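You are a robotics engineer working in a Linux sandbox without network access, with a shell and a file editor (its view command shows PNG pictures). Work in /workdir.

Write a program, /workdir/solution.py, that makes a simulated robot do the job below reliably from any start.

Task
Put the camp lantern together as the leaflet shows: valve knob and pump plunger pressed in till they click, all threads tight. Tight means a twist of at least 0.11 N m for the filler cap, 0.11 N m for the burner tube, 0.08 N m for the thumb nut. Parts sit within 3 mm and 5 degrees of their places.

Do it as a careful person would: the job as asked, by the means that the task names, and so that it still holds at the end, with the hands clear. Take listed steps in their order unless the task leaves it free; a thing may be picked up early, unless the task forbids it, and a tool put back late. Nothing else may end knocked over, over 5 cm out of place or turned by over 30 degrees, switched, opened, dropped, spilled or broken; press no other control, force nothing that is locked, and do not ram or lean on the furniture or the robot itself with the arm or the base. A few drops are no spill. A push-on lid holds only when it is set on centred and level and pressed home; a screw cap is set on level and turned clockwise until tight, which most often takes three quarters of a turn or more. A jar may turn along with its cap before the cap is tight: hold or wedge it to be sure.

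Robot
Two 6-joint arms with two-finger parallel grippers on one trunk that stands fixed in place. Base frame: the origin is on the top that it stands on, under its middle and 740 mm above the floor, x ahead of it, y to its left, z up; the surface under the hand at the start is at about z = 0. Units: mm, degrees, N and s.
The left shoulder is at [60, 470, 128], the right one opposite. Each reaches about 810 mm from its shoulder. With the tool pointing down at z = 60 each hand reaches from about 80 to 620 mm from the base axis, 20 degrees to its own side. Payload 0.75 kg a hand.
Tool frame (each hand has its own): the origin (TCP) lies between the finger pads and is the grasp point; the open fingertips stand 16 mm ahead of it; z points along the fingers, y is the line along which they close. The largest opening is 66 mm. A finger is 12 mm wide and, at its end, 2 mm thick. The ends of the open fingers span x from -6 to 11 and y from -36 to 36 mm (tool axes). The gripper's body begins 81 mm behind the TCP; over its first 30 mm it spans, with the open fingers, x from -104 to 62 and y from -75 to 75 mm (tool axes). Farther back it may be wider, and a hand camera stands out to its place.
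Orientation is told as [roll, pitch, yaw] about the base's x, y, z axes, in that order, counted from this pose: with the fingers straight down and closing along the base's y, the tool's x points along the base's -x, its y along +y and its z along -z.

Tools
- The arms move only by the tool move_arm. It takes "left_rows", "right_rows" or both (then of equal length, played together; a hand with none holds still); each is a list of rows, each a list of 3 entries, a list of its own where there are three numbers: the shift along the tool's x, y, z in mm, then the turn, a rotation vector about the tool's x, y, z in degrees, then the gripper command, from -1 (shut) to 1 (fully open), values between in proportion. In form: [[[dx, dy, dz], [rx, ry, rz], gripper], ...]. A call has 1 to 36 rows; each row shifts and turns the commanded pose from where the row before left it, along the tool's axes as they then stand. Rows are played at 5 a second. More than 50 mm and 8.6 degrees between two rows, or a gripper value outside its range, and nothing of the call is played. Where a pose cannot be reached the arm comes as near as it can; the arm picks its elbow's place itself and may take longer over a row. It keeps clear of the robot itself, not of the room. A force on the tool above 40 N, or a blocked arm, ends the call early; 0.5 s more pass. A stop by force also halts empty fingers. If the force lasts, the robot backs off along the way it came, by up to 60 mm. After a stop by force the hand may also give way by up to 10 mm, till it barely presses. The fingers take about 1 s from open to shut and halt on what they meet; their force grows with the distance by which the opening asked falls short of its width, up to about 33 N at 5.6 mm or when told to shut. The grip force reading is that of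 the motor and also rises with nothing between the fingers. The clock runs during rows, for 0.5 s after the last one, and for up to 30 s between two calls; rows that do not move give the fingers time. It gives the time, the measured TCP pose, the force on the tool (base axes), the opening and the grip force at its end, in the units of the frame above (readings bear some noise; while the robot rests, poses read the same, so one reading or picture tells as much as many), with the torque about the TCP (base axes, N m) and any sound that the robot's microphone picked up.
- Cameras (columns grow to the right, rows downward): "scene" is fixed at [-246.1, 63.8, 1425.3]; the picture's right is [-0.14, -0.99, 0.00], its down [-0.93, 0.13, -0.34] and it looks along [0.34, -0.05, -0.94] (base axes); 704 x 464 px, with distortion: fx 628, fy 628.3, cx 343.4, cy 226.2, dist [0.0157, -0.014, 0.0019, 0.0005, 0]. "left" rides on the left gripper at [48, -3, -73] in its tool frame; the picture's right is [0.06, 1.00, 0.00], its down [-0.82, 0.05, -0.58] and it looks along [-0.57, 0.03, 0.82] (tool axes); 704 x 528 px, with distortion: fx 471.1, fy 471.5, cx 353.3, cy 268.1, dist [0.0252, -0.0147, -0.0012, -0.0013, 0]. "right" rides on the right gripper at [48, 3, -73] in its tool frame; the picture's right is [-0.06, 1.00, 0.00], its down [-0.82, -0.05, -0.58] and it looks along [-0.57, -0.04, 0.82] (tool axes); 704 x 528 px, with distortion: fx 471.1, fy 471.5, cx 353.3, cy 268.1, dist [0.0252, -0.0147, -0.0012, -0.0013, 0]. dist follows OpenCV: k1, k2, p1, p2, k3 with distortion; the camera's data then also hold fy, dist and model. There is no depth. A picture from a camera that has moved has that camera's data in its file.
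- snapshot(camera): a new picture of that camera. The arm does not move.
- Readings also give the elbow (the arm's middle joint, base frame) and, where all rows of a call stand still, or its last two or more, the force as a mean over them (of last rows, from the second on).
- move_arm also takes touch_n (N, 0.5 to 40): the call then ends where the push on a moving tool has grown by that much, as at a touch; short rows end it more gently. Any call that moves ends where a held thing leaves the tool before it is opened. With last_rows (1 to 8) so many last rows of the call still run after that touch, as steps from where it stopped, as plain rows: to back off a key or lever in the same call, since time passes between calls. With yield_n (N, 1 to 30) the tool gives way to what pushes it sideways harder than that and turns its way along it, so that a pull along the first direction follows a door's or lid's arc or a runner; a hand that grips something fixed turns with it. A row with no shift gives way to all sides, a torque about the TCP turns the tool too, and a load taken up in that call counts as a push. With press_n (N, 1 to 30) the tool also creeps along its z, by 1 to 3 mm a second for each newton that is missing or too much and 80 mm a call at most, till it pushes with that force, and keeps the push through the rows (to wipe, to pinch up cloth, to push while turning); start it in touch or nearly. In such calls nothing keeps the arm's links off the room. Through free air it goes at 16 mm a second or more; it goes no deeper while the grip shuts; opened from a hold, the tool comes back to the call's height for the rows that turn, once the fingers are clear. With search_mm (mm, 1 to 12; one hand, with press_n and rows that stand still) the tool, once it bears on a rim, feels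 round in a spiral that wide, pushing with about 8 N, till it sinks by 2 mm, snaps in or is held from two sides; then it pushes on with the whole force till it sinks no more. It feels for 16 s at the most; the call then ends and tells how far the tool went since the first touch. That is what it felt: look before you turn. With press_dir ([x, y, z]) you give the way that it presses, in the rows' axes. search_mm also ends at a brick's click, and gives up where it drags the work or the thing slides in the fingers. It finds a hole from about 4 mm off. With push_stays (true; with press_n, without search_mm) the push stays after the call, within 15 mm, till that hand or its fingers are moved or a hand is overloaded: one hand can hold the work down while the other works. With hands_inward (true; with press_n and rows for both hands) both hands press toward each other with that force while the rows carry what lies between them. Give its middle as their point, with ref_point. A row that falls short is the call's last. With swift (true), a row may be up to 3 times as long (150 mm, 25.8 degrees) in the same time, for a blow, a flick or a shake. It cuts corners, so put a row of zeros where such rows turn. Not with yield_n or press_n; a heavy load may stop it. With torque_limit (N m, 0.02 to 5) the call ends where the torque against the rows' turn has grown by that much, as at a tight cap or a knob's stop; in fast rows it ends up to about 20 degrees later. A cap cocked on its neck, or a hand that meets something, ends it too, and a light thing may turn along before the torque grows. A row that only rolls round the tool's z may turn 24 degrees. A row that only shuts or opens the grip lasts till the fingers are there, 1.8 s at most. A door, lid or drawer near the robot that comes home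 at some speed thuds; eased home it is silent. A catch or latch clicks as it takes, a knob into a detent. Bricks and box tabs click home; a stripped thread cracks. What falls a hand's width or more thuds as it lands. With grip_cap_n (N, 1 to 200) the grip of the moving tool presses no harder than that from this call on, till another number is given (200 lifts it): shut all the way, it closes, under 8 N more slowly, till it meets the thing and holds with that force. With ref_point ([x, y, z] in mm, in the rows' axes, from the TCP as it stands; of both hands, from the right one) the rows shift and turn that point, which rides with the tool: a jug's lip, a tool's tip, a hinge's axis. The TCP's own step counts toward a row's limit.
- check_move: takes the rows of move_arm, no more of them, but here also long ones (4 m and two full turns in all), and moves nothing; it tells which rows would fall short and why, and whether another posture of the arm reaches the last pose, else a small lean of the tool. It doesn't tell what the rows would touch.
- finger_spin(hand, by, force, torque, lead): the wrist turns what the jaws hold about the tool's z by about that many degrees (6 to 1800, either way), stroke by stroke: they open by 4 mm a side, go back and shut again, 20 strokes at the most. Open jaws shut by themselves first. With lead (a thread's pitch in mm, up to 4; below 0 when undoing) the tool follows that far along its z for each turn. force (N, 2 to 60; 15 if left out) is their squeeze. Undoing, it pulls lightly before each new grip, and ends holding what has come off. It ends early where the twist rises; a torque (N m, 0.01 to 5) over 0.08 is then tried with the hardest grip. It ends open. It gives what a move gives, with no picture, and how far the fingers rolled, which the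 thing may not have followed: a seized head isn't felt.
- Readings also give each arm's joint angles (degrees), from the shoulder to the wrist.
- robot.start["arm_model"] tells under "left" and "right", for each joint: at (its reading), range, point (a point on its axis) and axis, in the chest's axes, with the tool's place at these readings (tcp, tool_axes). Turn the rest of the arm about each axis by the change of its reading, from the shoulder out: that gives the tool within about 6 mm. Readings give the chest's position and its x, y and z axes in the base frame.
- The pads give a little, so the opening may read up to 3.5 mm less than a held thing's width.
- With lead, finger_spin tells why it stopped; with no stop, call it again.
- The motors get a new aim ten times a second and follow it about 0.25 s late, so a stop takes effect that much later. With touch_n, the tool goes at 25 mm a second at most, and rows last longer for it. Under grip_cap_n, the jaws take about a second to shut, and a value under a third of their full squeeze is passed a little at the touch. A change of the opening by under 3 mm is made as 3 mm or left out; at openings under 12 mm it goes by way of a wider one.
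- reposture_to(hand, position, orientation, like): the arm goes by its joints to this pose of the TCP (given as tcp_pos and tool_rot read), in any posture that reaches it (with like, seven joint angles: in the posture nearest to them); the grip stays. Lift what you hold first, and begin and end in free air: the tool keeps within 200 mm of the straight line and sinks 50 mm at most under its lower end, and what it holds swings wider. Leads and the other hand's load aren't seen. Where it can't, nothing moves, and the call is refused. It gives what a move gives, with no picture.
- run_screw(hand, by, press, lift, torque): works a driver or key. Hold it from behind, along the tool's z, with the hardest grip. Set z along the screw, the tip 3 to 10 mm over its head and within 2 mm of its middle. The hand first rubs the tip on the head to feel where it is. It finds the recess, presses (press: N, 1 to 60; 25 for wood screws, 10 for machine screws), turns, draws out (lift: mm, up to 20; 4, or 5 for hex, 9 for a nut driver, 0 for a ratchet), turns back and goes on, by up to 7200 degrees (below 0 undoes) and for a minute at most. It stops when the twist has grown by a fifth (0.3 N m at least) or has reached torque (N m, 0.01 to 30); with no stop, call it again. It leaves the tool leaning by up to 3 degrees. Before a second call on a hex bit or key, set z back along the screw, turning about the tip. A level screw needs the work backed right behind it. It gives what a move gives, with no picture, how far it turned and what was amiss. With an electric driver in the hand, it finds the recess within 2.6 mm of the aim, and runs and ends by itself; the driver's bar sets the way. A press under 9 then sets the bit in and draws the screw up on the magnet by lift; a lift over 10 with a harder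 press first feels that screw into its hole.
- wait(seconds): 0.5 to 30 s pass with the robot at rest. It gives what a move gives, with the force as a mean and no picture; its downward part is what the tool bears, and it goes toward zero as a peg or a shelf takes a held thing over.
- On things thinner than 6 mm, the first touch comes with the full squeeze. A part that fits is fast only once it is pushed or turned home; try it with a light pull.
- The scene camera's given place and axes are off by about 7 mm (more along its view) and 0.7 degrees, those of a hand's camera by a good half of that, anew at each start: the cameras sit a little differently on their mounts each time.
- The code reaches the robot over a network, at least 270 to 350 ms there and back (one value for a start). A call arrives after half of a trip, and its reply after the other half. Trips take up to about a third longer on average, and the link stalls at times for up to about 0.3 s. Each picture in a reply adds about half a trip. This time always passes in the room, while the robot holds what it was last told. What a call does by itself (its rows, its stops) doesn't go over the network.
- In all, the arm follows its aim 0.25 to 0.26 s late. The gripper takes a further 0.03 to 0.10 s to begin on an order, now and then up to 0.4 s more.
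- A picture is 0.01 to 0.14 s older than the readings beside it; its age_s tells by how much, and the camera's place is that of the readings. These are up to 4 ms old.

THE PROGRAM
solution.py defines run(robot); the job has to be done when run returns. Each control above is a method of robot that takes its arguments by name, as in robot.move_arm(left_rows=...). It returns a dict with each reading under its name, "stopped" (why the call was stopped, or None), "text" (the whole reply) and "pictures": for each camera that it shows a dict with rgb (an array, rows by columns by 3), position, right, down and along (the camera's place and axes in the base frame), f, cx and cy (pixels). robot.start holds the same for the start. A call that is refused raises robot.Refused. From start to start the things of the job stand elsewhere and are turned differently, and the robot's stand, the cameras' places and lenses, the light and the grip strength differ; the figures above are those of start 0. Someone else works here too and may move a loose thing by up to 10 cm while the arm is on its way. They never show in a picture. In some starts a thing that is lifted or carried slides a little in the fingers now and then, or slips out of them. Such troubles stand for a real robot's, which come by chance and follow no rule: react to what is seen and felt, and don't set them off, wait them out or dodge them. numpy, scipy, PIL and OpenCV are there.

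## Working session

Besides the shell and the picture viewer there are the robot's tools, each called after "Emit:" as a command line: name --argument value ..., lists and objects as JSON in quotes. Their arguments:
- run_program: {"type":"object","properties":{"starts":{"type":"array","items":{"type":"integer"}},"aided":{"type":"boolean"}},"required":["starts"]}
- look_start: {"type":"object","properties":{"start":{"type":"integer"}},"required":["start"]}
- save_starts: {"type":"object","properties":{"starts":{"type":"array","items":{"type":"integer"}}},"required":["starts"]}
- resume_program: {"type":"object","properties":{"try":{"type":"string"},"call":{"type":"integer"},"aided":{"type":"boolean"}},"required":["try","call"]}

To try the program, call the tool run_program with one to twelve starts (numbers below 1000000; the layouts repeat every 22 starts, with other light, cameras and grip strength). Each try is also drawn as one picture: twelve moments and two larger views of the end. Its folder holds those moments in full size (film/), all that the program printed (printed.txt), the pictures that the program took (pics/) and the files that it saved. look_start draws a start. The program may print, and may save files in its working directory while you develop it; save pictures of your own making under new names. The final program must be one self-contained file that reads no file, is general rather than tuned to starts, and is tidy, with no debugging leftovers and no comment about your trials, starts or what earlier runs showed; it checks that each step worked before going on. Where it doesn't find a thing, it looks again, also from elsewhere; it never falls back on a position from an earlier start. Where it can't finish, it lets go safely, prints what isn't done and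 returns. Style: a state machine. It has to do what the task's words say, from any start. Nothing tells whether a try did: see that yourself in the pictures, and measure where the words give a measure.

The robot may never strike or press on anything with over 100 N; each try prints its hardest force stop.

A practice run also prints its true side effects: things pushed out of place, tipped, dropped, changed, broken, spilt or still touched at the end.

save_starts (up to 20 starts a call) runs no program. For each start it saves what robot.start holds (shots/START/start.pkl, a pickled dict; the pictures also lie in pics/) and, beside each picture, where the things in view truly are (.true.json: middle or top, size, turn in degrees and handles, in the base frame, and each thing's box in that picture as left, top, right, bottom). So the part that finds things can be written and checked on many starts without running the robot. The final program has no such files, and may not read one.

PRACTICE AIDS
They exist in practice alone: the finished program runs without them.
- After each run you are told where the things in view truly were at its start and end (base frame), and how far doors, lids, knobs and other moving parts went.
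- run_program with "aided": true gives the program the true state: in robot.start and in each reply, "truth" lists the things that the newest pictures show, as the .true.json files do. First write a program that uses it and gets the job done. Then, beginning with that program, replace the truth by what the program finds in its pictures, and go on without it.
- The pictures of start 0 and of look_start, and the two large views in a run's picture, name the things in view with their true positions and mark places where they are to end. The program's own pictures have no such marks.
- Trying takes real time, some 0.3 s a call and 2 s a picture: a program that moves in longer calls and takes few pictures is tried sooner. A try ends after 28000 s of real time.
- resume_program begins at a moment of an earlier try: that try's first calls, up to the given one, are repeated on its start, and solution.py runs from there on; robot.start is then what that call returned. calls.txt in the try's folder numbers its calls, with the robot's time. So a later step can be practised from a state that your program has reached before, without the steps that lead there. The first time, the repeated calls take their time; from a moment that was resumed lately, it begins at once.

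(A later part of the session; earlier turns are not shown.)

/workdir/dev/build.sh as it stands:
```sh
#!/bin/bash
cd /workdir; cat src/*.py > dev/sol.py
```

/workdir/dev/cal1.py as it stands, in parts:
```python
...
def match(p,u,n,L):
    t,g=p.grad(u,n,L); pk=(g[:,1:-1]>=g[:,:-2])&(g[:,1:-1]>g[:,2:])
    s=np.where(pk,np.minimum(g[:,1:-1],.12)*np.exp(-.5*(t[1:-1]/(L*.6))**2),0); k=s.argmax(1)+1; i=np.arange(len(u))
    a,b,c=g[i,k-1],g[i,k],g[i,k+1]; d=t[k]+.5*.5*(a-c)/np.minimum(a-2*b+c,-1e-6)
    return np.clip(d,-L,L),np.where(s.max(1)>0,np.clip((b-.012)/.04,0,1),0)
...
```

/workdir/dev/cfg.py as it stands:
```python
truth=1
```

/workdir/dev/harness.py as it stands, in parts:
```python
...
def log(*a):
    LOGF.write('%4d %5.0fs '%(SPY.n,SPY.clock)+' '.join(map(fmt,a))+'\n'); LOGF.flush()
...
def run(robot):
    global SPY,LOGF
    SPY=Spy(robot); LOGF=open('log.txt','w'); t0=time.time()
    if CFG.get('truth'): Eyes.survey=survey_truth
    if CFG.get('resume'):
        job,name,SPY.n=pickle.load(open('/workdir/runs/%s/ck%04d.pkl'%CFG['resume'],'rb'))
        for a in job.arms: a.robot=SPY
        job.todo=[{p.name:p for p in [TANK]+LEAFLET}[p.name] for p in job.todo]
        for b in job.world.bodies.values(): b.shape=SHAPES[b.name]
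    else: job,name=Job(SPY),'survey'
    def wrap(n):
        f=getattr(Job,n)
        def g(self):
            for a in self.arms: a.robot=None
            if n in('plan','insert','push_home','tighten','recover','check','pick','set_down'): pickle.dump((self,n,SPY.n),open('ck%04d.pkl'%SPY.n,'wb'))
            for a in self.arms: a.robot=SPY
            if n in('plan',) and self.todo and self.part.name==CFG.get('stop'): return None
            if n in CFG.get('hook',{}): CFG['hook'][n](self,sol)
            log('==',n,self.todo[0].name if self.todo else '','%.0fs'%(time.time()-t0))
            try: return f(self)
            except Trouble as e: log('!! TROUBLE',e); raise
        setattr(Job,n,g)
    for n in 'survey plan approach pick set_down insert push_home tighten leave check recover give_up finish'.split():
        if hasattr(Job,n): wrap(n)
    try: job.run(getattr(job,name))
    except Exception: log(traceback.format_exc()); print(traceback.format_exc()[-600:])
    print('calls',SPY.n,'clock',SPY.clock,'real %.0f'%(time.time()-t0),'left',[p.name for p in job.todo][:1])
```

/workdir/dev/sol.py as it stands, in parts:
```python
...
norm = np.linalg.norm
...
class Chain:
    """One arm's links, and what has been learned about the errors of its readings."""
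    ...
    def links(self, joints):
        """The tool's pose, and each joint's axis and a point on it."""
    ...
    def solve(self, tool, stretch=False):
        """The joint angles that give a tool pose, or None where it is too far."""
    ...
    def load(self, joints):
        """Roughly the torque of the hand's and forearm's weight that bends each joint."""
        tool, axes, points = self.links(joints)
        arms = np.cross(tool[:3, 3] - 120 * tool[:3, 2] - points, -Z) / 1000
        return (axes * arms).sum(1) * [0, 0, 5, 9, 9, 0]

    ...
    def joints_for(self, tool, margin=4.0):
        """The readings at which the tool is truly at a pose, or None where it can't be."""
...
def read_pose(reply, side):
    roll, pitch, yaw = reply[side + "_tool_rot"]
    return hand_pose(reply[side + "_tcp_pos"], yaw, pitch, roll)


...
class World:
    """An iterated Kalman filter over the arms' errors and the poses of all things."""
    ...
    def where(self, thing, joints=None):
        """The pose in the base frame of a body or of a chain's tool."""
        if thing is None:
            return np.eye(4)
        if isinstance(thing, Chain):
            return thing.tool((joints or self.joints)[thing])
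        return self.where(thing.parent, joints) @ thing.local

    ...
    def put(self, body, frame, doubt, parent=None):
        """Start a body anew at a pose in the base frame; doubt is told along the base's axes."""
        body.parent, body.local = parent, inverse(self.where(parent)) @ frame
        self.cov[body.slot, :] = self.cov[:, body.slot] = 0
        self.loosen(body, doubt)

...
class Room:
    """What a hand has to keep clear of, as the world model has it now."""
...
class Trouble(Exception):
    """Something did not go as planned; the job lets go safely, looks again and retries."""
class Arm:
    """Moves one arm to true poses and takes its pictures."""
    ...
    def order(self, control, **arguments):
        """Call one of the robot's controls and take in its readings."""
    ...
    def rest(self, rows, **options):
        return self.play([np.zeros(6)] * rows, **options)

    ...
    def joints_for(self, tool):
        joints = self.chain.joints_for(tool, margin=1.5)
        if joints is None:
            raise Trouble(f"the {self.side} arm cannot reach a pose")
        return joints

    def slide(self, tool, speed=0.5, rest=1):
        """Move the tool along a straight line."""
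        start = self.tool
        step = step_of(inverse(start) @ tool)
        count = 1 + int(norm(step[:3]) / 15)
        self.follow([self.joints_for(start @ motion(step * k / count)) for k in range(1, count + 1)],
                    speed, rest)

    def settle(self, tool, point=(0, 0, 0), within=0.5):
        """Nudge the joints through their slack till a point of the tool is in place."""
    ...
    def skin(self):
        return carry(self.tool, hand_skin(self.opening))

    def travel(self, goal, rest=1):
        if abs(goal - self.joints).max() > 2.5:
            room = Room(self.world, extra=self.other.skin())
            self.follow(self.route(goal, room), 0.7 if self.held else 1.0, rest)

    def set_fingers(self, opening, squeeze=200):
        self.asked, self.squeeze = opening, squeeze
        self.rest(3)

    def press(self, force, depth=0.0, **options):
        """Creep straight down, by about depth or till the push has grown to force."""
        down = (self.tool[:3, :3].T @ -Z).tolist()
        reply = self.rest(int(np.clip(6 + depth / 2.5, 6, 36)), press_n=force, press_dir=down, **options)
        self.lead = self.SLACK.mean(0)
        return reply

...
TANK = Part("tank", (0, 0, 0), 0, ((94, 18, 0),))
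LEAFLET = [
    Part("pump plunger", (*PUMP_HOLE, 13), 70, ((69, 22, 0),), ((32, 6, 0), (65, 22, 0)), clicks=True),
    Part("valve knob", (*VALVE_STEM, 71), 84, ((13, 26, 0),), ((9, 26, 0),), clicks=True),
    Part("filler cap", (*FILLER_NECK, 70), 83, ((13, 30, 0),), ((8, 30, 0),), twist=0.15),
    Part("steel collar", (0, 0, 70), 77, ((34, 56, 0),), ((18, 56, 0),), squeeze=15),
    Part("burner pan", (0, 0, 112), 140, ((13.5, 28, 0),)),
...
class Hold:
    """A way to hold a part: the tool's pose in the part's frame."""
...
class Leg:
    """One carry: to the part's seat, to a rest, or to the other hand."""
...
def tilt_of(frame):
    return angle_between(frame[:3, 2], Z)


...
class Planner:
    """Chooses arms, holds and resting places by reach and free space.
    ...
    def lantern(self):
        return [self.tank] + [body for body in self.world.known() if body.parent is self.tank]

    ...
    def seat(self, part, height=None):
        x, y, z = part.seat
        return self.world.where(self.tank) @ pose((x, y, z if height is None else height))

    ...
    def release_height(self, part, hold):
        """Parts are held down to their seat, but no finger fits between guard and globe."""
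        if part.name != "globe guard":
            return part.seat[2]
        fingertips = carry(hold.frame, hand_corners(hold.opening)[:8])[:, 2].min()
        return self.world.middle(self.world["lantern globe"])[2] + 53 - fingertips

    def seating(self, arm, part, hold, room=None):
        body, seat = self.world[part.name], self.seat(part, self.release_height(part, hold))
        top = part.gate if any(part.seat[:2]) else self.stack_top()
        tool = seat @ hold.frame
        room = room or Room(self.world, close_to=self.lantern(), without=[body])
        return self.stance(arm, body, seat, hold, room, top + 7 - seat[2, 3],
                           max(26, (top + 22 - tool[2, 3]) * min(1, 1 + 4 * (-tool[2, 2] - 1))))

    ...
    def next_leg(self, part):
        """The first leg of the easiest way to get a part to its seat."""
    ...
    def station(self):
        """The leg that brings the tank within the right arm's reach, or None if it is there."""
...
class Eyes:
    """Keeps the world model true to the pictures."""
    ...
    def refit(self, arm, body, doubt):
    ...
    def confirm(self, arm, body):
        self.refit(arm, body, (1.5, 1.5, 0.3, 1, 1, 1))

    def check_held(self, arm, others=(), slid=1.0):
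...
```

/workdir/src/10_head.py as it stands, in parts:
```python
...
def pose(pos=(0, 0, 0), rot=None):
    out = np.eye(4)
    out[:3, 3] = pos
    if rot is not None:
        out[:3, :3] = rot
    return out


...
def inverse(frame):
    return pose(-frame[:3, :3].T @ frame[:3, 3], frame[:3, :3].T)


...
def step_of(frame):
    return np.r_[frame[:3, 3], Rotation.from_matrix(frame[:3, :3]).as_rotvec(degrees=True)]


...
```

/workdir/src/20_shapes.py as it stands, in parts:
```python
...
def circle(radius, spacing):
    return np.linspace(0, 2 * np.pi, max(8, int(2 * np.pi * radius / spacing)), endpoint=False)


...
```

```bash
cd /workdir; cat > src/90_job.py <<'E'
# ----------------------------------------------------------------------- the job

class Job:
    """The state machine. Each state is a method that returns the next state."""

    def __init__(self, robot):
        chains = [Chain(robot.start, side) for side in ("right", "left")]
        self.world = World(chains)
        self.arms = right, left = [Arm(robot, self.world, chain) for chain in chains]
        right.other, left.other = left, right
        self.planner, self.fitter = (Planner(self.world, self.arms, spare) for spare in (1, 0))
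        self.eyes = Eyes(self.world, self.arms)
        self.tank = self.world["tank"]
        self.todo = [TANK] + LEAFLET
        self.leg = self.stance = None
        self.troubles = 0

    @property
    def part(self):
        return self.todo[0]

    @property
    def body(self):
        return self.world[self.part.name]

    @property
    def arm(self):
        return self.leg.arm

    def run(self, state):
        while state:
            try:
                state = state()
            except Trouble as trouble:
                print(f"{self.part.name}: {trouble}")
                self.troubles += 1
                state = self.recover if self.troubles < 8 else self.give_up

    # States.

    def survey(self):
        self.eyes.survey()
        return self.plan

    def plan(self):
        if not self.todo:
            return self.finish
        if not self.body.known:
            self.eyes.find(self.body)
        self.leg = self.planner.station() if self.part is TANK else self.planner.next_leg(self.part)
        if self.leg is None:
            return self.advance
        self.arm.other.travel(self.arm.other.park, rest=0)
        return self.approach

    def approach(self):
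        """Hover over the part and make sure of where it is."""
        arm, body = self.arm, self.body
        before = self.world.where(body)
        arm.asked = arm.OPEN
        arm.travel(arm.joints_for(self.stance_at(before, self.leg.hold).backed))
        self.eyes.confirm(arm, body)
        return self.pick if norm(self.world.where(body)[:3, 3] - before[:3, 3]) < 12 else self.plan

    def pick(self):
        arm, body = self.arm, self.body
        self.grasp()
        arm.slide(pose(Z * (14 if body is self.tank else 30)) @ arm.tool, 0.4)
        self.eyes.check_held(arm)
        if self.leg.onward:
            return self.hand_over
        return self.insert if self.leg.rest is None else self.set_down

    def hand_over(self):
        giver, body, first = self.arm, self.body, self.leg
        meeting = self.fitter.meeting(body, Leg(giver, self.present_hold(), 0), first.onward)
        if meeting is None:
            raise Trouble("it cannot be handed over as it is held")
        giver.travel(giver.joints_for(meeting.tool))
        self.eyes.check_held(giver)
        taker, self.leg = giver.other, first.onward
        taker.asked = taker.OPEN
        taker.travel(taker.joints_for(self.stance_at(self.world.where(body), self.leg.hold).backed))
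        self.eyes.confirm(taker, body)
        self.grasp()
        giver.set_fingers(min(first.hold.opening + 8, giver.OPEN))
        giver.slide(giver.tool @ pose(-Z * 60))
        giver.travel(giver.park, rest=0)
        self.eyes.check_held(taker)
        return self.insert

    def set_down(self):
        arm, body = self.arm, self.body
        self.stance = self.stance_at(self.leg.rest, self.present_hold())
        arm.travel(arm.joints_for(self.stance.raised))
        frame = self.stance.tool @ body.local
        self.eyes.check_held(arm)
        tool = frame @ inverse(body.local)
        arm.slide(pose(Z * 7) @ tool)
        arm.settle(pose(Z * 5) @ tool, within=1.0)
        arm.press(2, 5)
        log("set down", step_of(inverse(frame) @ self.world.where(body)))
        self.release(None)
        return self.advance if body is self.tank else self.plan

    def insert(self):
        arm, body, part = self.arm, self.body, self.part
        hold = self.present_hold()
        self.stance = self.fitter.seating(arm, part, hold)
        if self.stance is None:
            raise Trouble("it cannot be brought to its place as it is held")
        arm.travel(arm.joints_for(self.stance.raised))
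        spin = (self.stance.tool @ body.local)[:3, :3]

        def aim(height):
            return pose(self.planner.seat(part, height)[:3, 3], spin) @ inverse(body.local)

        self.eyes.check_held(arm, self.planner.lantern())
        height = self.height()
        if height > part.gate + 14:
            arm.settle(aim(height), body.local[:3, 3], 1.2)
            arm.slide(aim(part.gate + 8))
        for _ in range(3):
            arm.settle(aim(part.gate + 4), body.local[:3, 3])
            self.eyes.check_held(arm, self.planner.lantern(), slid=0.2)
            log("aligned", self.offset())
            if norm(self.offset()[:2]) < 0.7:
                break
        end = self.planner.release_height(part, hold)
        arm.slide(aim(max(part.gate - 4, end)), 0.1)
        log("entered", self.offset())
        if self.height() > part.gate - 1.5 and end < part.gate:
            arm.press(4, 3)
            log("pressed", self.offset())
        if self.height() > part.gate - 1.5 and end < part.gate:
            log(arm.press(8, 5, search_mm=4)["text"][:300])
            log("searched", self.offset())
        if end > part.seat[2]:
            arm.slide(aim(end), 0.15)
        else:
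            if self.height() > end + 16:
                arm.slide(aim(end + 10), 0.2)
            arm.press(4, self.height() - end)
        log("inserted", self.offset())
        return self.push_home if part.clicks else self.tighten if part.twist else self.leave

    def push_home(self):
        for force in (10, 20, 30):
            reply = self.arm.press(force, 10)
            log(force, self.offset(), reply["text"][:200])
            if "click" in reply["text"]:
                break
        return self.leave

    def tighten(self):
        arm = self.arm
        reply = arm.order("finger_spin", hand=arm.side, by=1080, force=15, torque=self.part.twist, lead=2)
        log(reply["text"][:700], self.offset(), arm.opening)
        arm.asked = arm.opening
        return self.leave

    def leave(self):
        self.release(self.tank)
        return self.check

    def check(self):
        arm, body = self.arm, self.body
        self.world.put(body, self.planner.seat(self.part), (1, 1, 3, 2, 2, 0), self.tank)
        self.eyes.refit(arm, body, (0, 0, 0, 0, 0, 0))
        log("checked", self.offset())
        return self.advance

    def advance(self):
        self.todo.pop(0)
        self.troubles = 0
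        return self.plan

    def recover(self):
        return None

    def give_up(self):
        return None

    def finish(self):
        for arm in self.arms:
            arm.travel(arm.park)

    # Helpers.

    def stance_at(self, frame, hold, near=None):
        room = Room(self.world, without=[self.body], extra=self.arm.other.skin())
        rise = 0 if self.body.parent is self.arm.other.chain else 30
        for planner in (self.planner, self.fitter):
            stance = planner.stance(self.arm, self.body, frame, hold, room, rise, near=near)
            if stance:
                return stance
        raise Trouble("the hand has no room there")

    def grasp(self):
        arm, body, hold = self.arm, self.body, self.leg.hold
        stance = self.stance_at(self.world.where(body), hold, near=arm.tool)
        arm.asked = hold.opening
        arm.slide(stance.tool @ pose(-Z * 24), 0.8)
        arm.settle(stance.tool @ pose(-Z * 22), within=1.2)
        arm.slide(stance.tool @ pose(-Z * 2), 0.3)
        arm.settle(stance.tool, within=0.8)
        arm.set_fingers(0, self.part.squeeze)
        log("gripped", arm.opening, step_of(inverse(stance.tool) @ arm.tool))
        if not hold.width - 4.5 < arm.opening < hold.width + 3:
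            raise Trouble("the fingers did not close on it")
        self.world.put(body, self.world.where(body), (1, 1, 1, 2, 2, 2), arm.chain)

    def present_hold(self):
        return Hold(inverse(self.body.local), self.leg.hold.width)

    def offset(self):
        """The part's shift from its seat, and its tilt."""
        frame = self.world.where(self.body)
        return np.r_[frame[:3, 3] - self.planner.seat(self.part)[:3, 3], tilt_of(frame)]

    def height(self):
        return self.part.seat[2] + self.offset()[2]

    def release(self, parent):
        arm, body = self.arm, self.body
        self.world.put(body, self.world.where(body), (1.5, 1.5, 1.5, 2, 2, 2), parent)
        arm.set_fingers(self.leg.hold.opening)
        back = norm(self.stance.backed[:3, 3] - self.stance.tool[:3, 3])
        arm.slide(arm.tool @ pose(-Z * back), 0.6)
        arm.set_fingers(arm.OPEN)


def run(robot):
    job = Job(robot)
    job.run(job.survey)
E
sed -i "s/'survey plan approach pick set_down/'survey plan approach pick hand_over set_down/; s/'check','pick','set_down')/'check','pick','set_down','hand_over')/" dev/harness.py; dev/build.sh
```

```text
(no output)
```

Emit:
run_program --starts '[5]' --aided true

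```text
start 5: the program ran to its end; ended at 441 s after 196 calls; force stops 0; side effects: none; picture: runs/010_start5/film.png
truly, at the start (base frame, mm): lantern tank middle [305.0, -91.0, 70.0], turned 19.0 degrees; steel collar middle [436.0, 272.0, 25.0], turned -146.0 degrees; burner pan middle [283.0, -428.0, 13.0], turned -90.0 degrees; mesh mantle middle [340.0, 80.0, 29.0], turned -90.0 degrees; lantern globe middle [445.0, -305.0, 56.0], turned -164.0 degrees; globe guard middle [428.0, -428.0, 53.0], turned -90.0 degrees; lantern hood middle [290.0, -280.0, 19.0], turned -90.0 degrees; filler cap middle [281.0, 157.0, 16.0], turned 98.0 degrees; valve knob middle [225.0, 184.0, 13.0], turned -11.0 degrees; pump plunger middle [336.0, 235.0, 16.0], turned -180.0 degrees; burner tube middle [410.0, 80.0, 71.0], turned -90.0 degrees; thumb nut middle [392.0, 124.0, 19.0], turned 81.0 degrees; green parts board middle [345.0, 150.0, 12.0], turned -90.0 degrees; blue parts board middle [358.0, -353.0, 3.0], turned -90.0 degrees; lantern leaflet middle [629.0, 213.0, 133.0], turned -91.0 degrees; teal t-shirt middle [619.0, -313.0, 30.0], its own corners (two of the hem, then the upper outer ends) [[627.0, -351.0, 4.0], [572.0, -338.0, 1.0], [615.0, -250.0, 1.0], [685.0, -375.0, 1.0]], the middle of its top edge [661.0, -315.0, 3.0], 20% lying open
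truly, at the end (base frame, mm): lantern tank middle [306.0, -91.0, 70.0], turned 19.0 degrees; steel collar middle [436.0, 272.0, 25.0], turned -146.0 degrees; burner pan middle [283.0, -428.0, 13.0], turned -90.0 degrees; mesh mantle middle [340.0, 80.0, 29.0], turned -90.0 degrees; lantern globe middle [445.0, -305.0, 56.0], turned -164.0 degrees; globe guard middle [428.0, -428.0, 53.0], turned -90.0 degrees; lantern hood middle [290.0, -280.0, 19.0], turned -90.0 degrees; filler cap middle [256.0, -109.0, 83.0], turned -99.0 degrees; valve knob middle [324.0, -142.0, 80.0], turned -98.0 degrees; pump plunger middle [356.0, -74.0, 53.0], turned 23.0 degrees; burner tube middle [410.0, 80.0, 71.0], turned -90.0 degrees; thumb nut middle [392.0, 124.0, 19.0], turned 81.0 degrees; blue parts board middle [358.0, -353.0, 3.0], turned -90.0 degrees; green parts board middle [345.0, 150.0, 12.0], turned -90.0 degrees; teal t-shirt middle [619.0, -313.0, 30.0], its own corners (two of the hem, then the upper outer ends) [[627.0, -351.0, 4.0], [572.0, -338.0, 1.0], [615.0, -250.0, 1.0], [685.0, -375.0, 1.0]], the middle of its top edge [661.0, -315.0, 3.0], 20% lying open
filler cap: the right arm cannot reach a pose
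calls 196 clock 440.8 real 508 left ['filler cap']
```

```bash
cd /workdir; tail -n +5 runs/010_start5/log.txt | cut -c1-420; grep -A1 finger_spin runs/010_start5/calls.log | cut -c1-2000
```

```text
  20    36s == plan tank 46s
  20    36s == plan pump plunger 46s
  20    36s == approach pump plunger 47s
  22    47s refit pump plunger (0.68 1.00)
  22    47s == pick pump plunger 57s
  30    61s gripped 4.40 [-0.2 1.3 0.9 -0.0 0.4 -0.4]
  32    63s held [-9.6 -0.2 32.1 0.2 90.2 0.4] ((0.59 0.38))
  32    63s == hand_over pump plunger 73s
  34    71s held [-9.7 -0.5 32.1 1.7 90.3 1.3] ((0.55 0.40))
  36    75s refit pump plunger (0.54 1.00)
  43    87s gripped 20.40 [0.1 -0.6 0.1 0.2 0.5 0.0]
  47    96s held [-1.5 0.1 72.8 178.9 3.4 -0.0] ((0.74 0.76))
  47    96s == insert pump plunger 118s
  49   100s held [-1.4 0.1 73.2 179.1 3.4 -0.0] ((0.68 0.76) (0.68 0.23))
  57   112s held [-1.4 0.1 73.0 179.1 2.1 -0.0] ((0.69 0.76) (0.74 0.24))
  57   112s aligned [-0.8 1.1 62.4 0.2]
  64   122s held [-1.4 0.1 72.9 179.2 1.6 0.1] ((0.70 0.76) (0.75 0.24))
  64   122s aligned [-0.2 0.5 60.2 0.4]
  65   125s entered [-0.1 0.3 54.2 0.6]
  67   131s inserted [0.0 0.1 4.3 0.4]
  67   131s == push_home pump plunger 163s
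  68   134s 10 [0.4 0.9 3.1 0.8] clock: 133.6 | left_tcp_pos: [243.1, 373.0, 290.6] | left_tool_rot: [-0.1, -16.3, -29.6] | left_contact_force: [2.0, -1.0, 0.3] | left_mean force: [1.47, -0.85, 0.35] | left_ft_torque: [-0.04, 0.02, -0.04] | left
  69   136s 20 [1.4 1.9 1.7 1.4] clock: 136.5 | left_tcp_pos: [243.1, 373.1, 290.6] | left_tool_rot: [-0.1, -16.3, -29.6] | left_contact_force: [0.5, 0.3, 0.7] | left_mean force: [1.55, -0.91, 0.48] | left_ft_torque: [-0.02, -0.03, -0.01] | left
  70   139s 30 [2.3 2.7 0.5 2.2] clock: 139.4 | left_tcp_pos: [243.0, 373.1, 290.7] | left_tool_rot: [-0.1, -16.3, -29.6] | left_contact_force: [1.9, -1.0, 0.5] | left_mean force: [1.37, -0.69, 0.49] | left_ft_torque: [0.0, -0.04, -0.02] | left_
  70   139s == leave pump plunger 174s
  73   146s == check pump plunger 180s
  74   146s refit pump plunger (0.86 0.43)
  74   146s checked [-1.6 -0.7 2.3 1.5]
  74   146s == plan valve knob 181s
  75   151s == approach valve knob 185s
  77   154s refit valve knob (0.81 1.00)
  77   154s == pick valve knob 189s
  81   162s gripped 24.20 [0.3 0.6 0.4 -0.3 -0.1 0.1]
  83   164s held [0.5 0.1 18.9 180.0 -2.5 0.8] ((0.66 0.64))
  83   164s == set_down valve knob 200s
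  85   170s held [0.5 0.1 19.1 179.9 -2.5 0.4] ((0.74 0.64))
  90   179s set down [-3.7 0.3 4.5 -0.2 1.1 -0.2]
  93   187s == plan valve knob 224s
  94   191s == approach valve knob 227s
  96   195s refit valve knob (0.90 1.00)
  96   195s == pick valve knob 232s
 100   203s gripped 24.40 [0.8 0.4 0.5 -0.0 0.5 0.0]
 102   205s held [-0.6 0.4 19.2 -31.3 -176.6 -0.4] ((0.79 0.65))
 102   205s == insert valve knob 242s
 104   211s held [-0.5 0.3 19.0 -31.3 -176.6 -0.3] ((0.75 0.65) (0.63 0.38))
 112   222s held [-0.6 0.4 18.9 -31.3 -176.5 -0.4] ((0.72 0.66) (0.59 0.37))
 112   222s aligned [-2.1 1.7 17.8 0.2]
 120   234s held [-0.5 0.4 19.0 -31.3 -176.6 -0.3] ((0.75 0.66) (0.58 0.33))
 120   234s aligned [0.2 1.0 15.4 0.1]
 127   244s held [-0.6 0.4 19.0 -31.3 -176.6 -0.3] ((0.75 0.66) (0.60 0.34))
 127   244s aligned [0.3 0.5 17.5 0.1]
 128   247s entered [1.5 0.1 9.7 0.4]
 129   250s inserted [1.7 0.0 1.2 0.4]
 129   250s == push_home valve knob 303s
 130   253s 10 [1.9 0.5 1.2 0.6] clock: 252.7 | left_tcp_pos: [242.4, 377.9, 292.2] | left_tool_rot: [-0.4, -16.3, -30.1] | left_contact_force: [-0.1, -0.8, 0.0] | left_mean force: [1.06, -0.69, 0.27] | left_ft_torque: [-0.01, -0.03, 0.0] | left
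 131   256s 20 [2.5 0.7 0.5 1.3] clock: 255.5 | left_tcp_pos: [242.4, 377.9, 292.2] | left_tool_rot: [-0.4, -16.4, -30.1] | left_contact_force: [0.9, -1.3, 0.7] | left_mean force: [0.9, -0.61, 0.29] | left_ft_torque: [-0.01, -0.02, 0.02] | left_
 132   258s 30 [2.6 1.6 -4.0 2.1] clock: 258.4 | left_tcp_pos: [242.3, 377.9, 292.3] | left_tool_rot: [-0.4, -16.4, -30.1] | left_contact_force: [0.7, 0.3, 0.0] | left_mean force: [0.7, -0.57, 0.3] | left_ft_torque: [0.0, -0.02, 0.02] | left_grip
 132   258s == leave valve knob 316s
 135   265s == check valve knob 322s
 136   265s refit valve knob (0.78 1.00)
 136   265s checked [1.0 -0.5 -0.5 0.4]
 136   265s == plan filler cap 323s
 137   269s == approach filler cap 327s
 139   272s refit filler cap (0.75 1.00)
 139   272s == pick filler cap 331s
 144   282s gripped 28.80 [0.3 -0.4 2.2 -0.1 0.4 0.4]
 146   284s held [-0.1 0.0 17.1 -172.2 -52.3 -0.6] ((0.73 0.66))
 146   284s == set_down filler cap 343s
 148   288s held [-0.1 0.0 17.1 -172.1 -52.4 -0.4] ((0.79 0.66))
 150   293s set down [0.6 -0.2 -0.1 -0.1 -0.2 0.0]
 153   300s == plan filler cap 359s
 154   304s == approach filler cap 363s
 156   308s refit filler cap (0.88 1.00)
 156   308s == pick filler cap 367s
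 169   329s gripped 28.80 [0.6 1.1 -1.6 0.2 0.1 -0.4]
 171   331s held [-1.1 -0.1 21.2 7.6 -179.6 -0.2] ((0.84 0.72))
 171   331s == insert filler cap 387s
 173   335s held [-0.9 -0.1 21.2 -7.6 179.8 0.1] ((0.76 0.71) (0.66 0.51))
 181   347s held [-0.9 -0.1 21.0 -7.7 179.8 -0.0] ((0.78 0.71) (0.62 0.47))
 181   347s aligned [-3.6 -0.1 16.5 0.1]
 189   358s held [-1.0 -0.1 21.1 -7.6 179.8 -0.0] ((0.78 0.71) (0.63 0.47))
 189   358s aligned [-0.1 -1.1 16.5 0.3]
 192   362s held [-0.9 -0.1 21.1 -7.6 179.8 0.0] ((0.76 0.71) (0.66 0.48))
 192   362s aligned [-0.0 -0.4 16.9 0.1]
 193   365s entered [-0.1 -0.5 11.3 0.1]
 194   368s inserted [0.1 -1.1 5.1 0.3]
 194   368s == tighten filler cap 436s
 195   439s clock: 438.9 | left_tcp_pos: [243.8, 376.5, 291.9] | left_tool_rot: [-0.8, -16.2, -29.8] | left_contact_force: [0.4, -0.1, -0.2] | left_mean force: [0.18, -0.19, 0.0] | left_ft_torque: [0.0, 0.01, 0.0] | left_gripper_width: 65.8 | left_grip_force: 0.1 | left_joint angles: [24.9, -38.0, 0.0, 112.0, 2.2, 89.9, -4.8] | left_elbow: [-64.9, 528.1, 401.0] | right_tcp_pos: [258.2, -115.4, 88.2] | right_tool_rot:
 195   439s == leave filler cap 506s
 196   441s !! TROUBLE the right arm cannot reach a pose
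 196   441s == recover filler cap 508s
195 finger_spin {'hand': 'right', 'by': 1080, 'force': 15, 'torque': 0.15, 'lead': 2}
   clock: 438.9 | left_tcp_pos: [243.8, 376.5, 291.9] | left_tool_rot: [-0.8, -16.2, -29.8] | left_contact_force: [0.4, -0.1, -0.2] | left_mean force: [0.18, -0.19, 0.0] | left_ft_torque: [0.0, 0.01, 0.0] | left_gripper_width: 65.8 | left_grip_force: 0.1 | left_joint angles: [24.9, -38.0, 0.0, 112.0, 2.2, 89.9, -4.8] | left_elbow: [-64.9, 528.1, 401.0] | right_tcp_pos: [258.2, -115.4, 88.2] | right_tool_rot: [-2.2, -3.5, -116.1] | right_contact_force: [-2.0, -2.2, 1.3] | right_mean force: [-1.85, -2.55, 0.54] | right_ft_torque: [-0.2, 0.13, 0.02] | right_gripper_width: 65.6 | right_grip_force: 0.0 | right_joint angles: [59.9, 16.1, 0.0, 95.9, 2.1, 71.6, 175.3] | right_elbow: [131.2, -348.0, 400.0] | chest position: [-0.1, -0.3, 128.1] | chest axes: [[1.0, 0.0, 0.0], [0.0, 1.0, 0.0], [0.0, 0.0, 1.0]] | fingers rolled: 133.0 | strokes: 5
```

View /workdir/runs/010_start5/film.png

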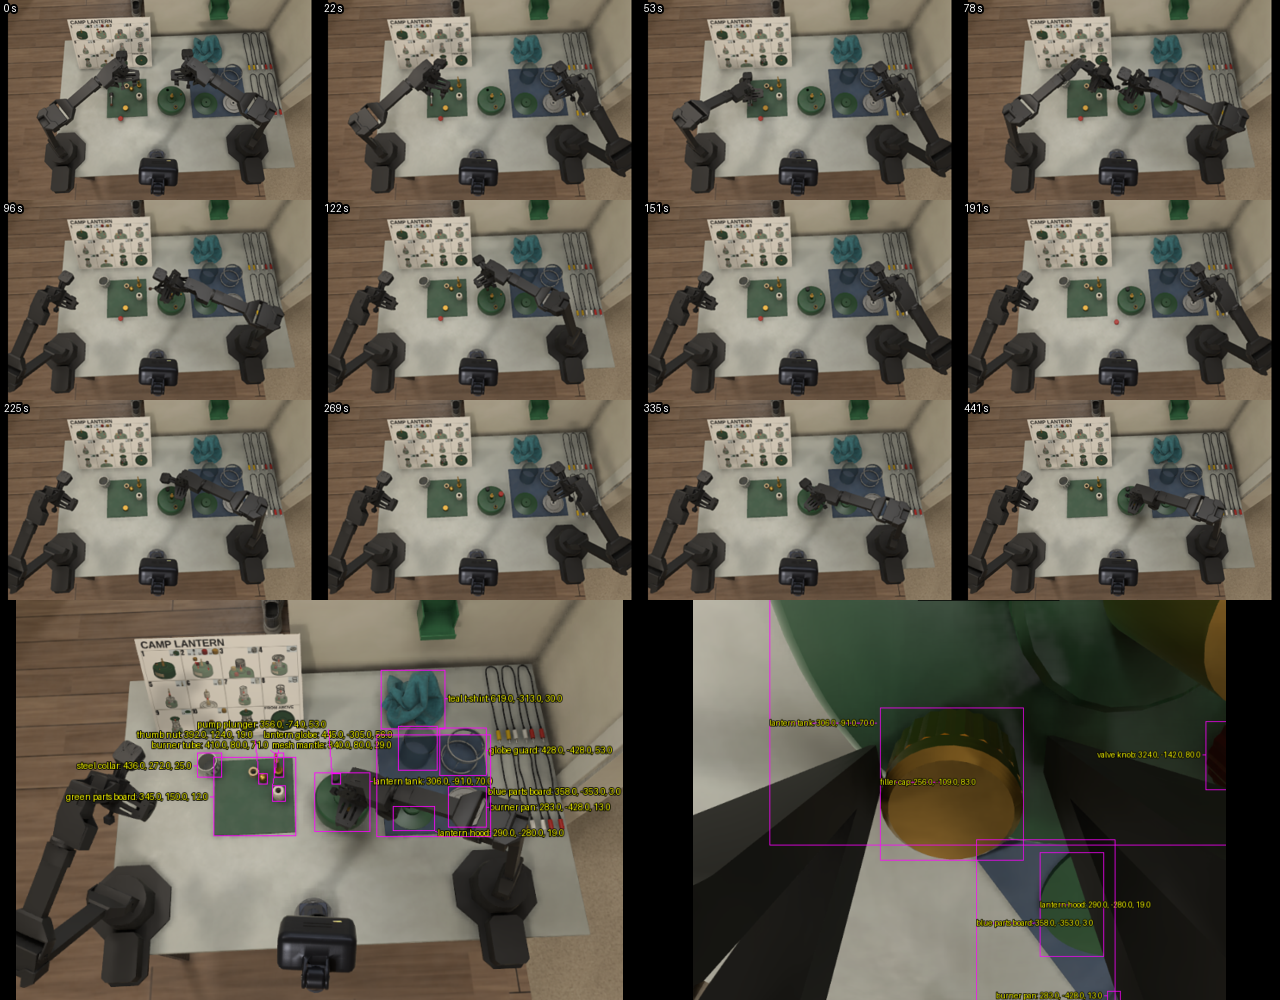

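```bash
cd /workdir; cat > dev/cl.py <<'E'
import sys,re,glob
f=glob.glob('/workdir/runs/%s*/calls.log'%sys.argv[1])[0]; L=open(f).read().split('\n')
a,b=(int(sys.argv[2]),int(sys.argv[3])) if len(sys.argv)>2 else (0,1e9)
for h,t in zip(L[::2],L[1::2]):
    n=int(h.split()[0]); F=[x.strip() for x in t.split(' | ')]
    ex=[x for x in F if x and not re.match(r'clock|left_|right_|chest|(left|right) joints allow',x)]
    if not a<=n<=b or (len(sys.argv)<3 and not ex): continue
    side='left' if 'left' in h else 'right'; g=lambda k:next((x.split(': ')[1].replace(', ',' ') for x in F if x.startswith(side+k)),'')
    h=re.sub(r"'press_dir': \[.*?\]|'grip_cap_n': 200|move_arm|['{},]",'',h)
    print(h,g('_tcp_pos'),g('_joint'),g('_mean') or g('_contact'),g('_ft'),g('_gripper_w'),ex or '')
E
python3 dev/cl.py 010; python3 dev/cl.py 010 65 72;  python3 dev/cl.py 010 86 91; python3 dev/cl.py 010 104 112; python3 dev/cl.py 010 128 133;  python3 dev/cl.py 010 157 169; python3 dev/cl.py 010 193 196
```

```text
68  right_rows: 10  press_n: 10  [356.5 -77.6 88.7] [52.2 30.0 0.0 73.5 1.9 77.0 20.9] [0.67 -1.19 13.88] [-0.48 0.07 0.04] 20.4 ['heard: snap']
133  right_rows: 3  [329.9 -148.4 86.1] [50.2 16.0 0.0 96.4 -0.4 66.9 -19.9] [5.47 -1.74 33.23] [-0.37 0.85 0.18] 37.6 ['heard: snap']
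195 finger_spin hand: right by: 1080 force: 15 torque: 0.15 lead: 2 [258.2 -115.4 88.2] [59.9 16.1 0.0 95.9 2.1 71.6 175.3] [-1.85 -2.55 0.54] [-0.2 0.13 0.02] 65.6 ['fingers rolled: 133.0', 'strokes: 5']
65  right_rows: 6  [355.4 -76.8 139.8] [52.8 28.6 0.0 65.9 0.8 86.4 21.8] [8.6 9.0 4.7] [-0.21 0.2 0.05] 20.4 
66  right_rows: 10  [356.1 -77.6 97.6] [52.4 29.8 0.0 71.9 1.6 79.1 21.1] [2.0 0.2 5.2] [-0.32 0.17 0.03] 20.4 
67  right_rows: 10  press_n: 4  [356.4 -77.9 89.9] [52.2 30.1 0.0 73.0 1.8 77.7 21.1] [0.53 -1.19 7.3] [-0.04 -0.27 0.03] 20.4 
68  right_rows: 10  press_n: 10  [356.5 -77.6 88.7] [52.2 30.0 0.0 73.5 1.9 77.0 20.9] [0.67 -1.19 13.88] [-0.48 0.07 0.04] 20.4 ['heard: snap']
69  right_rows: 10  press_n: 20  [357.0 -77.3 87.3] [52.2 29.7 0.0 74.3 1.8 75.7 20.9] [2.51 0.28 22.15] [-0.5 0.14 0.04] 20.6 
70  right_rows: 10  press_n: 30  [357.2 -77.3 86.0] [52.2 29.2 0.0 75.3 1.8 74.4 20.9] [1.61 -0.73 33.3] [-1.24 0.32 -0.05] 20.6 
71  right_rows: 3  [354.1 -72.1 86.5] [52.7 29.1 0.0 75.4 2.2 73.7 21.4] [1.02 3.01 33.54] [-0.93 0.24 -0.11] 33.6 
72  right_rows: 5  [353.9 -79.2 90.5] [52.2 29.4 0.0 74.1 2.2 77.0 21.1] [-8.7 -10.0 -1.9] [0.28 -0.1 -0.05] 33.6 
86  left_rows: 5  [203.9 9.5 25.3] [73.6 33.9 0.0 79.5 -2.5 69.4 -1.7] [-0.1 -2.5 4.4] [0.31 0.19 -0.01] 24.2 
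87  left_rows: 3  [201.5 5.8 25.0] [73.9 34.4 0.0 78.7 -2.3 69.6 -1.5] [-3.6 14.0 -0.6] [-0.32 -0.2 -0.03] 24.2 
88  left_rows: 3  [201.6 10.8 19.0] [73.7 34.3 0.0 80.1 -2.2 68.8 -1.6] [4.3 -16.5 -1.8] [0.29 0.03 -0.05] 24.2 
89  left_rows: 3  [202.0 8.6 23.3] [73.9 34.2 0.0 79.4 -2.6 69.3 -1.6] [-0.2 1.7 -7.8] [-0.34 -0.02 0.0] 24.2 
90  left_rows: 8  press_n: 2  [202.7 4.5 23.4] [73.9 34.2 0.0 79.4 -2.6 68.1 -1.6] [1.99 -4.91 -2.86] [0.34 0.17 0.04] 24.2 
91  left_rows: 3  [202.6 4.6 23.2] [74.0 34.1 0.0 79.5 -2.6 68.1 -1.6] [1.17 -3.77 0.91] [0.23 0.06 0.03] 38.2 
104 snapshot camera: right      
105  right_rows: 3  [322.5 -146.2 106.5] [50.8 15.7 0.0 92.6 0.4 73.5 -19.2] [-7.0 -7.9 -1.2] [-0.22 0.15 0.04] 24.4 
106  right_rows: 3  [323.1 -147.3 106.7] [50.6 15.7 0.0 92.6 0.5 73.8 -19.5] [-5.3 -5.4 -1.1] [0.15 -0.27 0.01] 24.4 
107  right_rows: 3  [320.7 -145.5 106.6] [50.7 15.8 0.0 92.6 1.0 73.8 -19.8] [-1.5 -1.9 -0.7] [0.19 -0.13 -0.01] 24.4 
108  right_rows: 3  [324.2 -149.8 106.8] [50.4 15.8 0.0 92.6 0.3 74.1 -19.7] [0.5 2.8 -4.7] [0.23 -0.1 -0.03] 24.4 
109  right_rows: 3  [321.0 -143.2 107.1] [51.1 15.7 0.0 92.6 0.7 73.2 -19.4] [5.2 5.0 -2.2] [-0.07 0.12 -0.01] 24.4 
110  right_rows: 3  [323.5 -149.3 107.3] [50.5 15.7 0.0 92.6 0.1 74.1 -19.3] [4.1 5.8 -4.1] [0.18 -0.17 0.01] 24.4 
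111  right_rows: 3  [319.9 -145.2 107.7] [51.0 15.6 0.0 92.6 0.7 73.8 -19.6] [3.0 3.5 -2.0] [-0.26 0.1 0.02] 24.4 
112 snapshot camera: right      
128  right_rows: 6  [323.0 -146.9 99.6] [50.8 16.0 0.0 93.6 0.2 72.1 -19.6] [2.8 1.5 5.9] [-0.21 0.15 -0.03] 24.4 
129  right_rows: 9  press_n: 4  [323.2 -147.0 91.2] [50.7 16.5 0.0 94.6 0.2 70.6 -19.6] [2.73 1.62 7.02] [-0.31 0.11 0.02] 24.4 
130  right_rows: 10  press_n: 10  [323.4 -146.6 91.1] [50.8 16.5 0.0 94.6 0.1 70.4 -19.5] [3.41 2.19 13.62] [-0.11 0.24 -0.03] 24.4 
131  right_rows: 10  press_n: 20  [323.8 -146.6 90.4] [50.8 16.1 0.0 95.3 0.1 69.2 -19.5] [1.58 0.09 22.41] [-0.25 0.25 0.0] 24.4 
132  right_rows: 10  press_n: 30  [323.8 -145.9 85.8] [50.8 16.0 0.0 96.4 0.1 67.5 -19.5] [0.31 -1.95 32.45] [-0.48 0.72 0.06] 24.2 
133  right_rows: 3  [329.9 -148.4 86.1] [50.2 16.0 0.0 96.4 -0.4 66.9 -19.9] [5.47 -1.74 33.23] [-0.37 0.85 0.18] 37.6 ['heard: snap']
157  right_rows: 5  [196.8 -0.4 43.9] [73.5 32.7 0.0 77.7 0.6 70.9 -6.8] [0.5 2.7 4.4] [-0.29 0.07 -0.05] 42.0 
158  right_rows: 3  [194.5 -1.4 41.1] [73.6 33.0 0.0 77.7 1.0 71.1 -6.0] [-1.9 -8.1 0.4] [0.23 -0.18 0.07] 42.0 
159  right_rows: 3  [197.5 -0.7 40.5] [73.5 33.0 0.0 77.8 0.5 70.6 -5.9] [3.3 10.4 -1.5] [-0.18 0.15 -0.04] 42.0 
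160  right_rows: 3  [195.4 -1.0 40.3] [73.6 33.0 0.0 77.9 0.8 70.6 -6.2] [4.6 14.6 -2.6] [0.27 -0.19 0.03] 42.0 
161  right_rows: 5  [197.5 -1.7 24.2] [73.6 34.1 0.0 79.3 0.2 68.0 -6.6] [1.1 2.0 4.6] [-0.24 0.15 -0.03] 42.0 
162  right_rows: 3  [194.6 -1.2 21.0] [73.6 34.4 0.0 79.5 1.1 67.6 -6.4] [1.4 2.9 4.5] [-0.32 0.03 0.07] 42.0 
163  right_rows: 3  [196.4 -2.6 17.9] [73.6 34.7 0.0 79.5 0.5 67.6 -6.0] [-0.8 -4.4 2.0] [-0.02 0.07 -0.02] 42.0 
164  right_rows: 3  [193.1 -0.9 17.8] [73.8 34.7 0.0 79.6 0.9 67.4 -5.9] [4.3 12.7 -1.9] [-0.25 0.13 -0.1] 42.0 
165  right_rows: 3  [198.5 -4.4 17.5] [73.3 34.7 0.0 79.7 0.4 67.7 -6.3] [4.0 13.1 -5.1] [0.29 0.0 -0.09] 42.0 
166  right_rows: 3  [193.9 -1.3 20.6] [73.8 34.6 0.0 79.2 0.7 68.1 -6.3] [1.0 1.1 -5.7] [-0.22 -0.02 0.04] 42.0 
167  right_rows: 3  [197.1 -1.5 21.4] [73.3 34.3 0.0 79.6 0.9 67.4 -6.4] [4.2 17.1 -2.9] [-0.27 0.0 0.01] 42.0 
168  right_rows: 3  [194.6 -2.0 21.8] [73.7 34.2 0.0 79.6 0.7 67.7 -6.4] [-1.3 -7.5 -0.9] [0.32 -0.03 -0.04] 42.0 
169  right_rows: 3  [194.6 -2.1 21.9] [73.8 34.2 0.0 79.6 0.4 67.8 -6.3] [-0.25 -2.89 0.59] [-0.05 0.1 0.0] 28.8 
193  right_rows: 6  [255.0 -113.5 102.5] [61.0 13.7 0.0 96.5 0.6 71.1 19.5] [0.0 -2.9 7.2] [-0.08 -0.06 0.03] 28.8 
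194  right_rows: 10  press_n: 4  [255.2 -114.0 96.3] [60.9 14.2 0.0 96.9 0.7 70.4 19.5] [0.86 0.12 7.84] [-0.4 0.13 0.05] 28.8 
195 finger_spin hand: right by: 1080 force: 15 torque: 0.15 lead: 2 [258.2 -115.4 88.2] [59.9 16.1 0.0 95.9 2.1 71.6 175.3] [-1.85 -2.55 0.54] [-0.2 0.13 0.02] 65.6 ['fingers rolled: 133.0', 'strokes: 5']
196  right_rows: 3  [258.4 -115.4 88.1] [59.8 16.2 0.0 95.9 2.1 71.6 175.3] [-0.64 -0.32 1.5] [-0.22 0.17 -0.01] 41.6 
```

```bash
cd /workdir; cat > dev/t8.py <<'E'
from tools import *
L=pickle.load(open('runs/008_start5/log.pkl','rb')); S=pickle.load(open('shots/5/start.pkl','rb')); c=Chain(S,'right')
D=[]
for l in L:
    if l['side']!='right' or 'cmd' not in l: continue
    r=l['read']; q=c.solve(read_pose(r,'right')); a=c.solve(pose(*l['cmd'])); tool,ax,pt=c.links(q)
    F=np.array(r.get('right_mean force',r['right_contact_force'])); M=np.array(r['right_ft_torque'])
    tau=(ax*(np.cross((tool[:3,3]-pt)/1000,F)+M)).sum(1)
    D.append((q,a,tau,l['tag'],l['rest']))
q,a,tau=(np.array([d[i] for d in D]) for i in range(3)); tag=np.array([d[3] for d in D]); rest=np.array([d[4] for d in D])
e=a-q; m=(tag=='small')|(tag=='down')
for j in range(6):
    k=np.polyfit(tau[m,j],e[m,j],1); print(j,k,'res',np.std(e[m,j]-np.polyval(k,tau[m,j])),'e sd',e[m,j].std(),'tau range',np.percentile(tau[m,j],[5,95]))
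W=420; im=np.full((2*W,3*W,3),255,np.uint8)
for j in range(6):
    push=(a[1:,j]-q[:-1,j]); dq=np.diff(q[:,j]); mm=(tag[1:]=='small'); k=W/(6 if j==1 else 3); o=-1.2 if j==1 else 0
    x0,y0=(j%3)*W+W//2,(j//3)*W+W//2
    cv2.line(im,(x0-W//2,y0),(x0+W//2,y0),(200,200,200)); cv2.line(im,(x0,y0-W//2),(x0,y0+W//2),(200,200,200)); cv2.line(im,(x0-W//2,y0+W//2),(x0+W//2,y0-W//2),(200,200,200))
    for x,y,r in zip(push[mm],dq[mm],rest[1:][mm]):
        if abs((x-o)*k)<W/2 and abs(y*k)<W/2: cv2.circle(im,(int(x0+(x-o)*k),int(y0-y*k)),2,[(255,0,0),(0,150,0),(0,0,255)][r],-1)
cv2.imwrite('dev/a.png',im)
E
python3 dev/t8.py
```

```text
0 [-0.25  0.05] res 0.1325870188899685 e sd 0.14641583472907033 tau range [-0.46  0.41]
1 [ 0.   -1.06] res 0.7534208759092179 e sd 0.7534249847636674 tau range [-1.91  1.8 ]
2 [-0.13 -0.51] res 0.322643082660677 e sd 0.5047633271654232 tau range [-4.42  4.18]
3 [ 0.   -0.08] res 0.043044931292758826 e sd 0.04304864419811111 tau range [-0.22  0.2 ]
4 [0.07 0.07] res 0.24386862175294632 e sd 0.2731366655302583 tau range [-3.2   2.45]
5 [-4.33 -0.05] res 0.15171768112683573 e sd 0.20888118228747937 tau range [-0.05  0.05]
```

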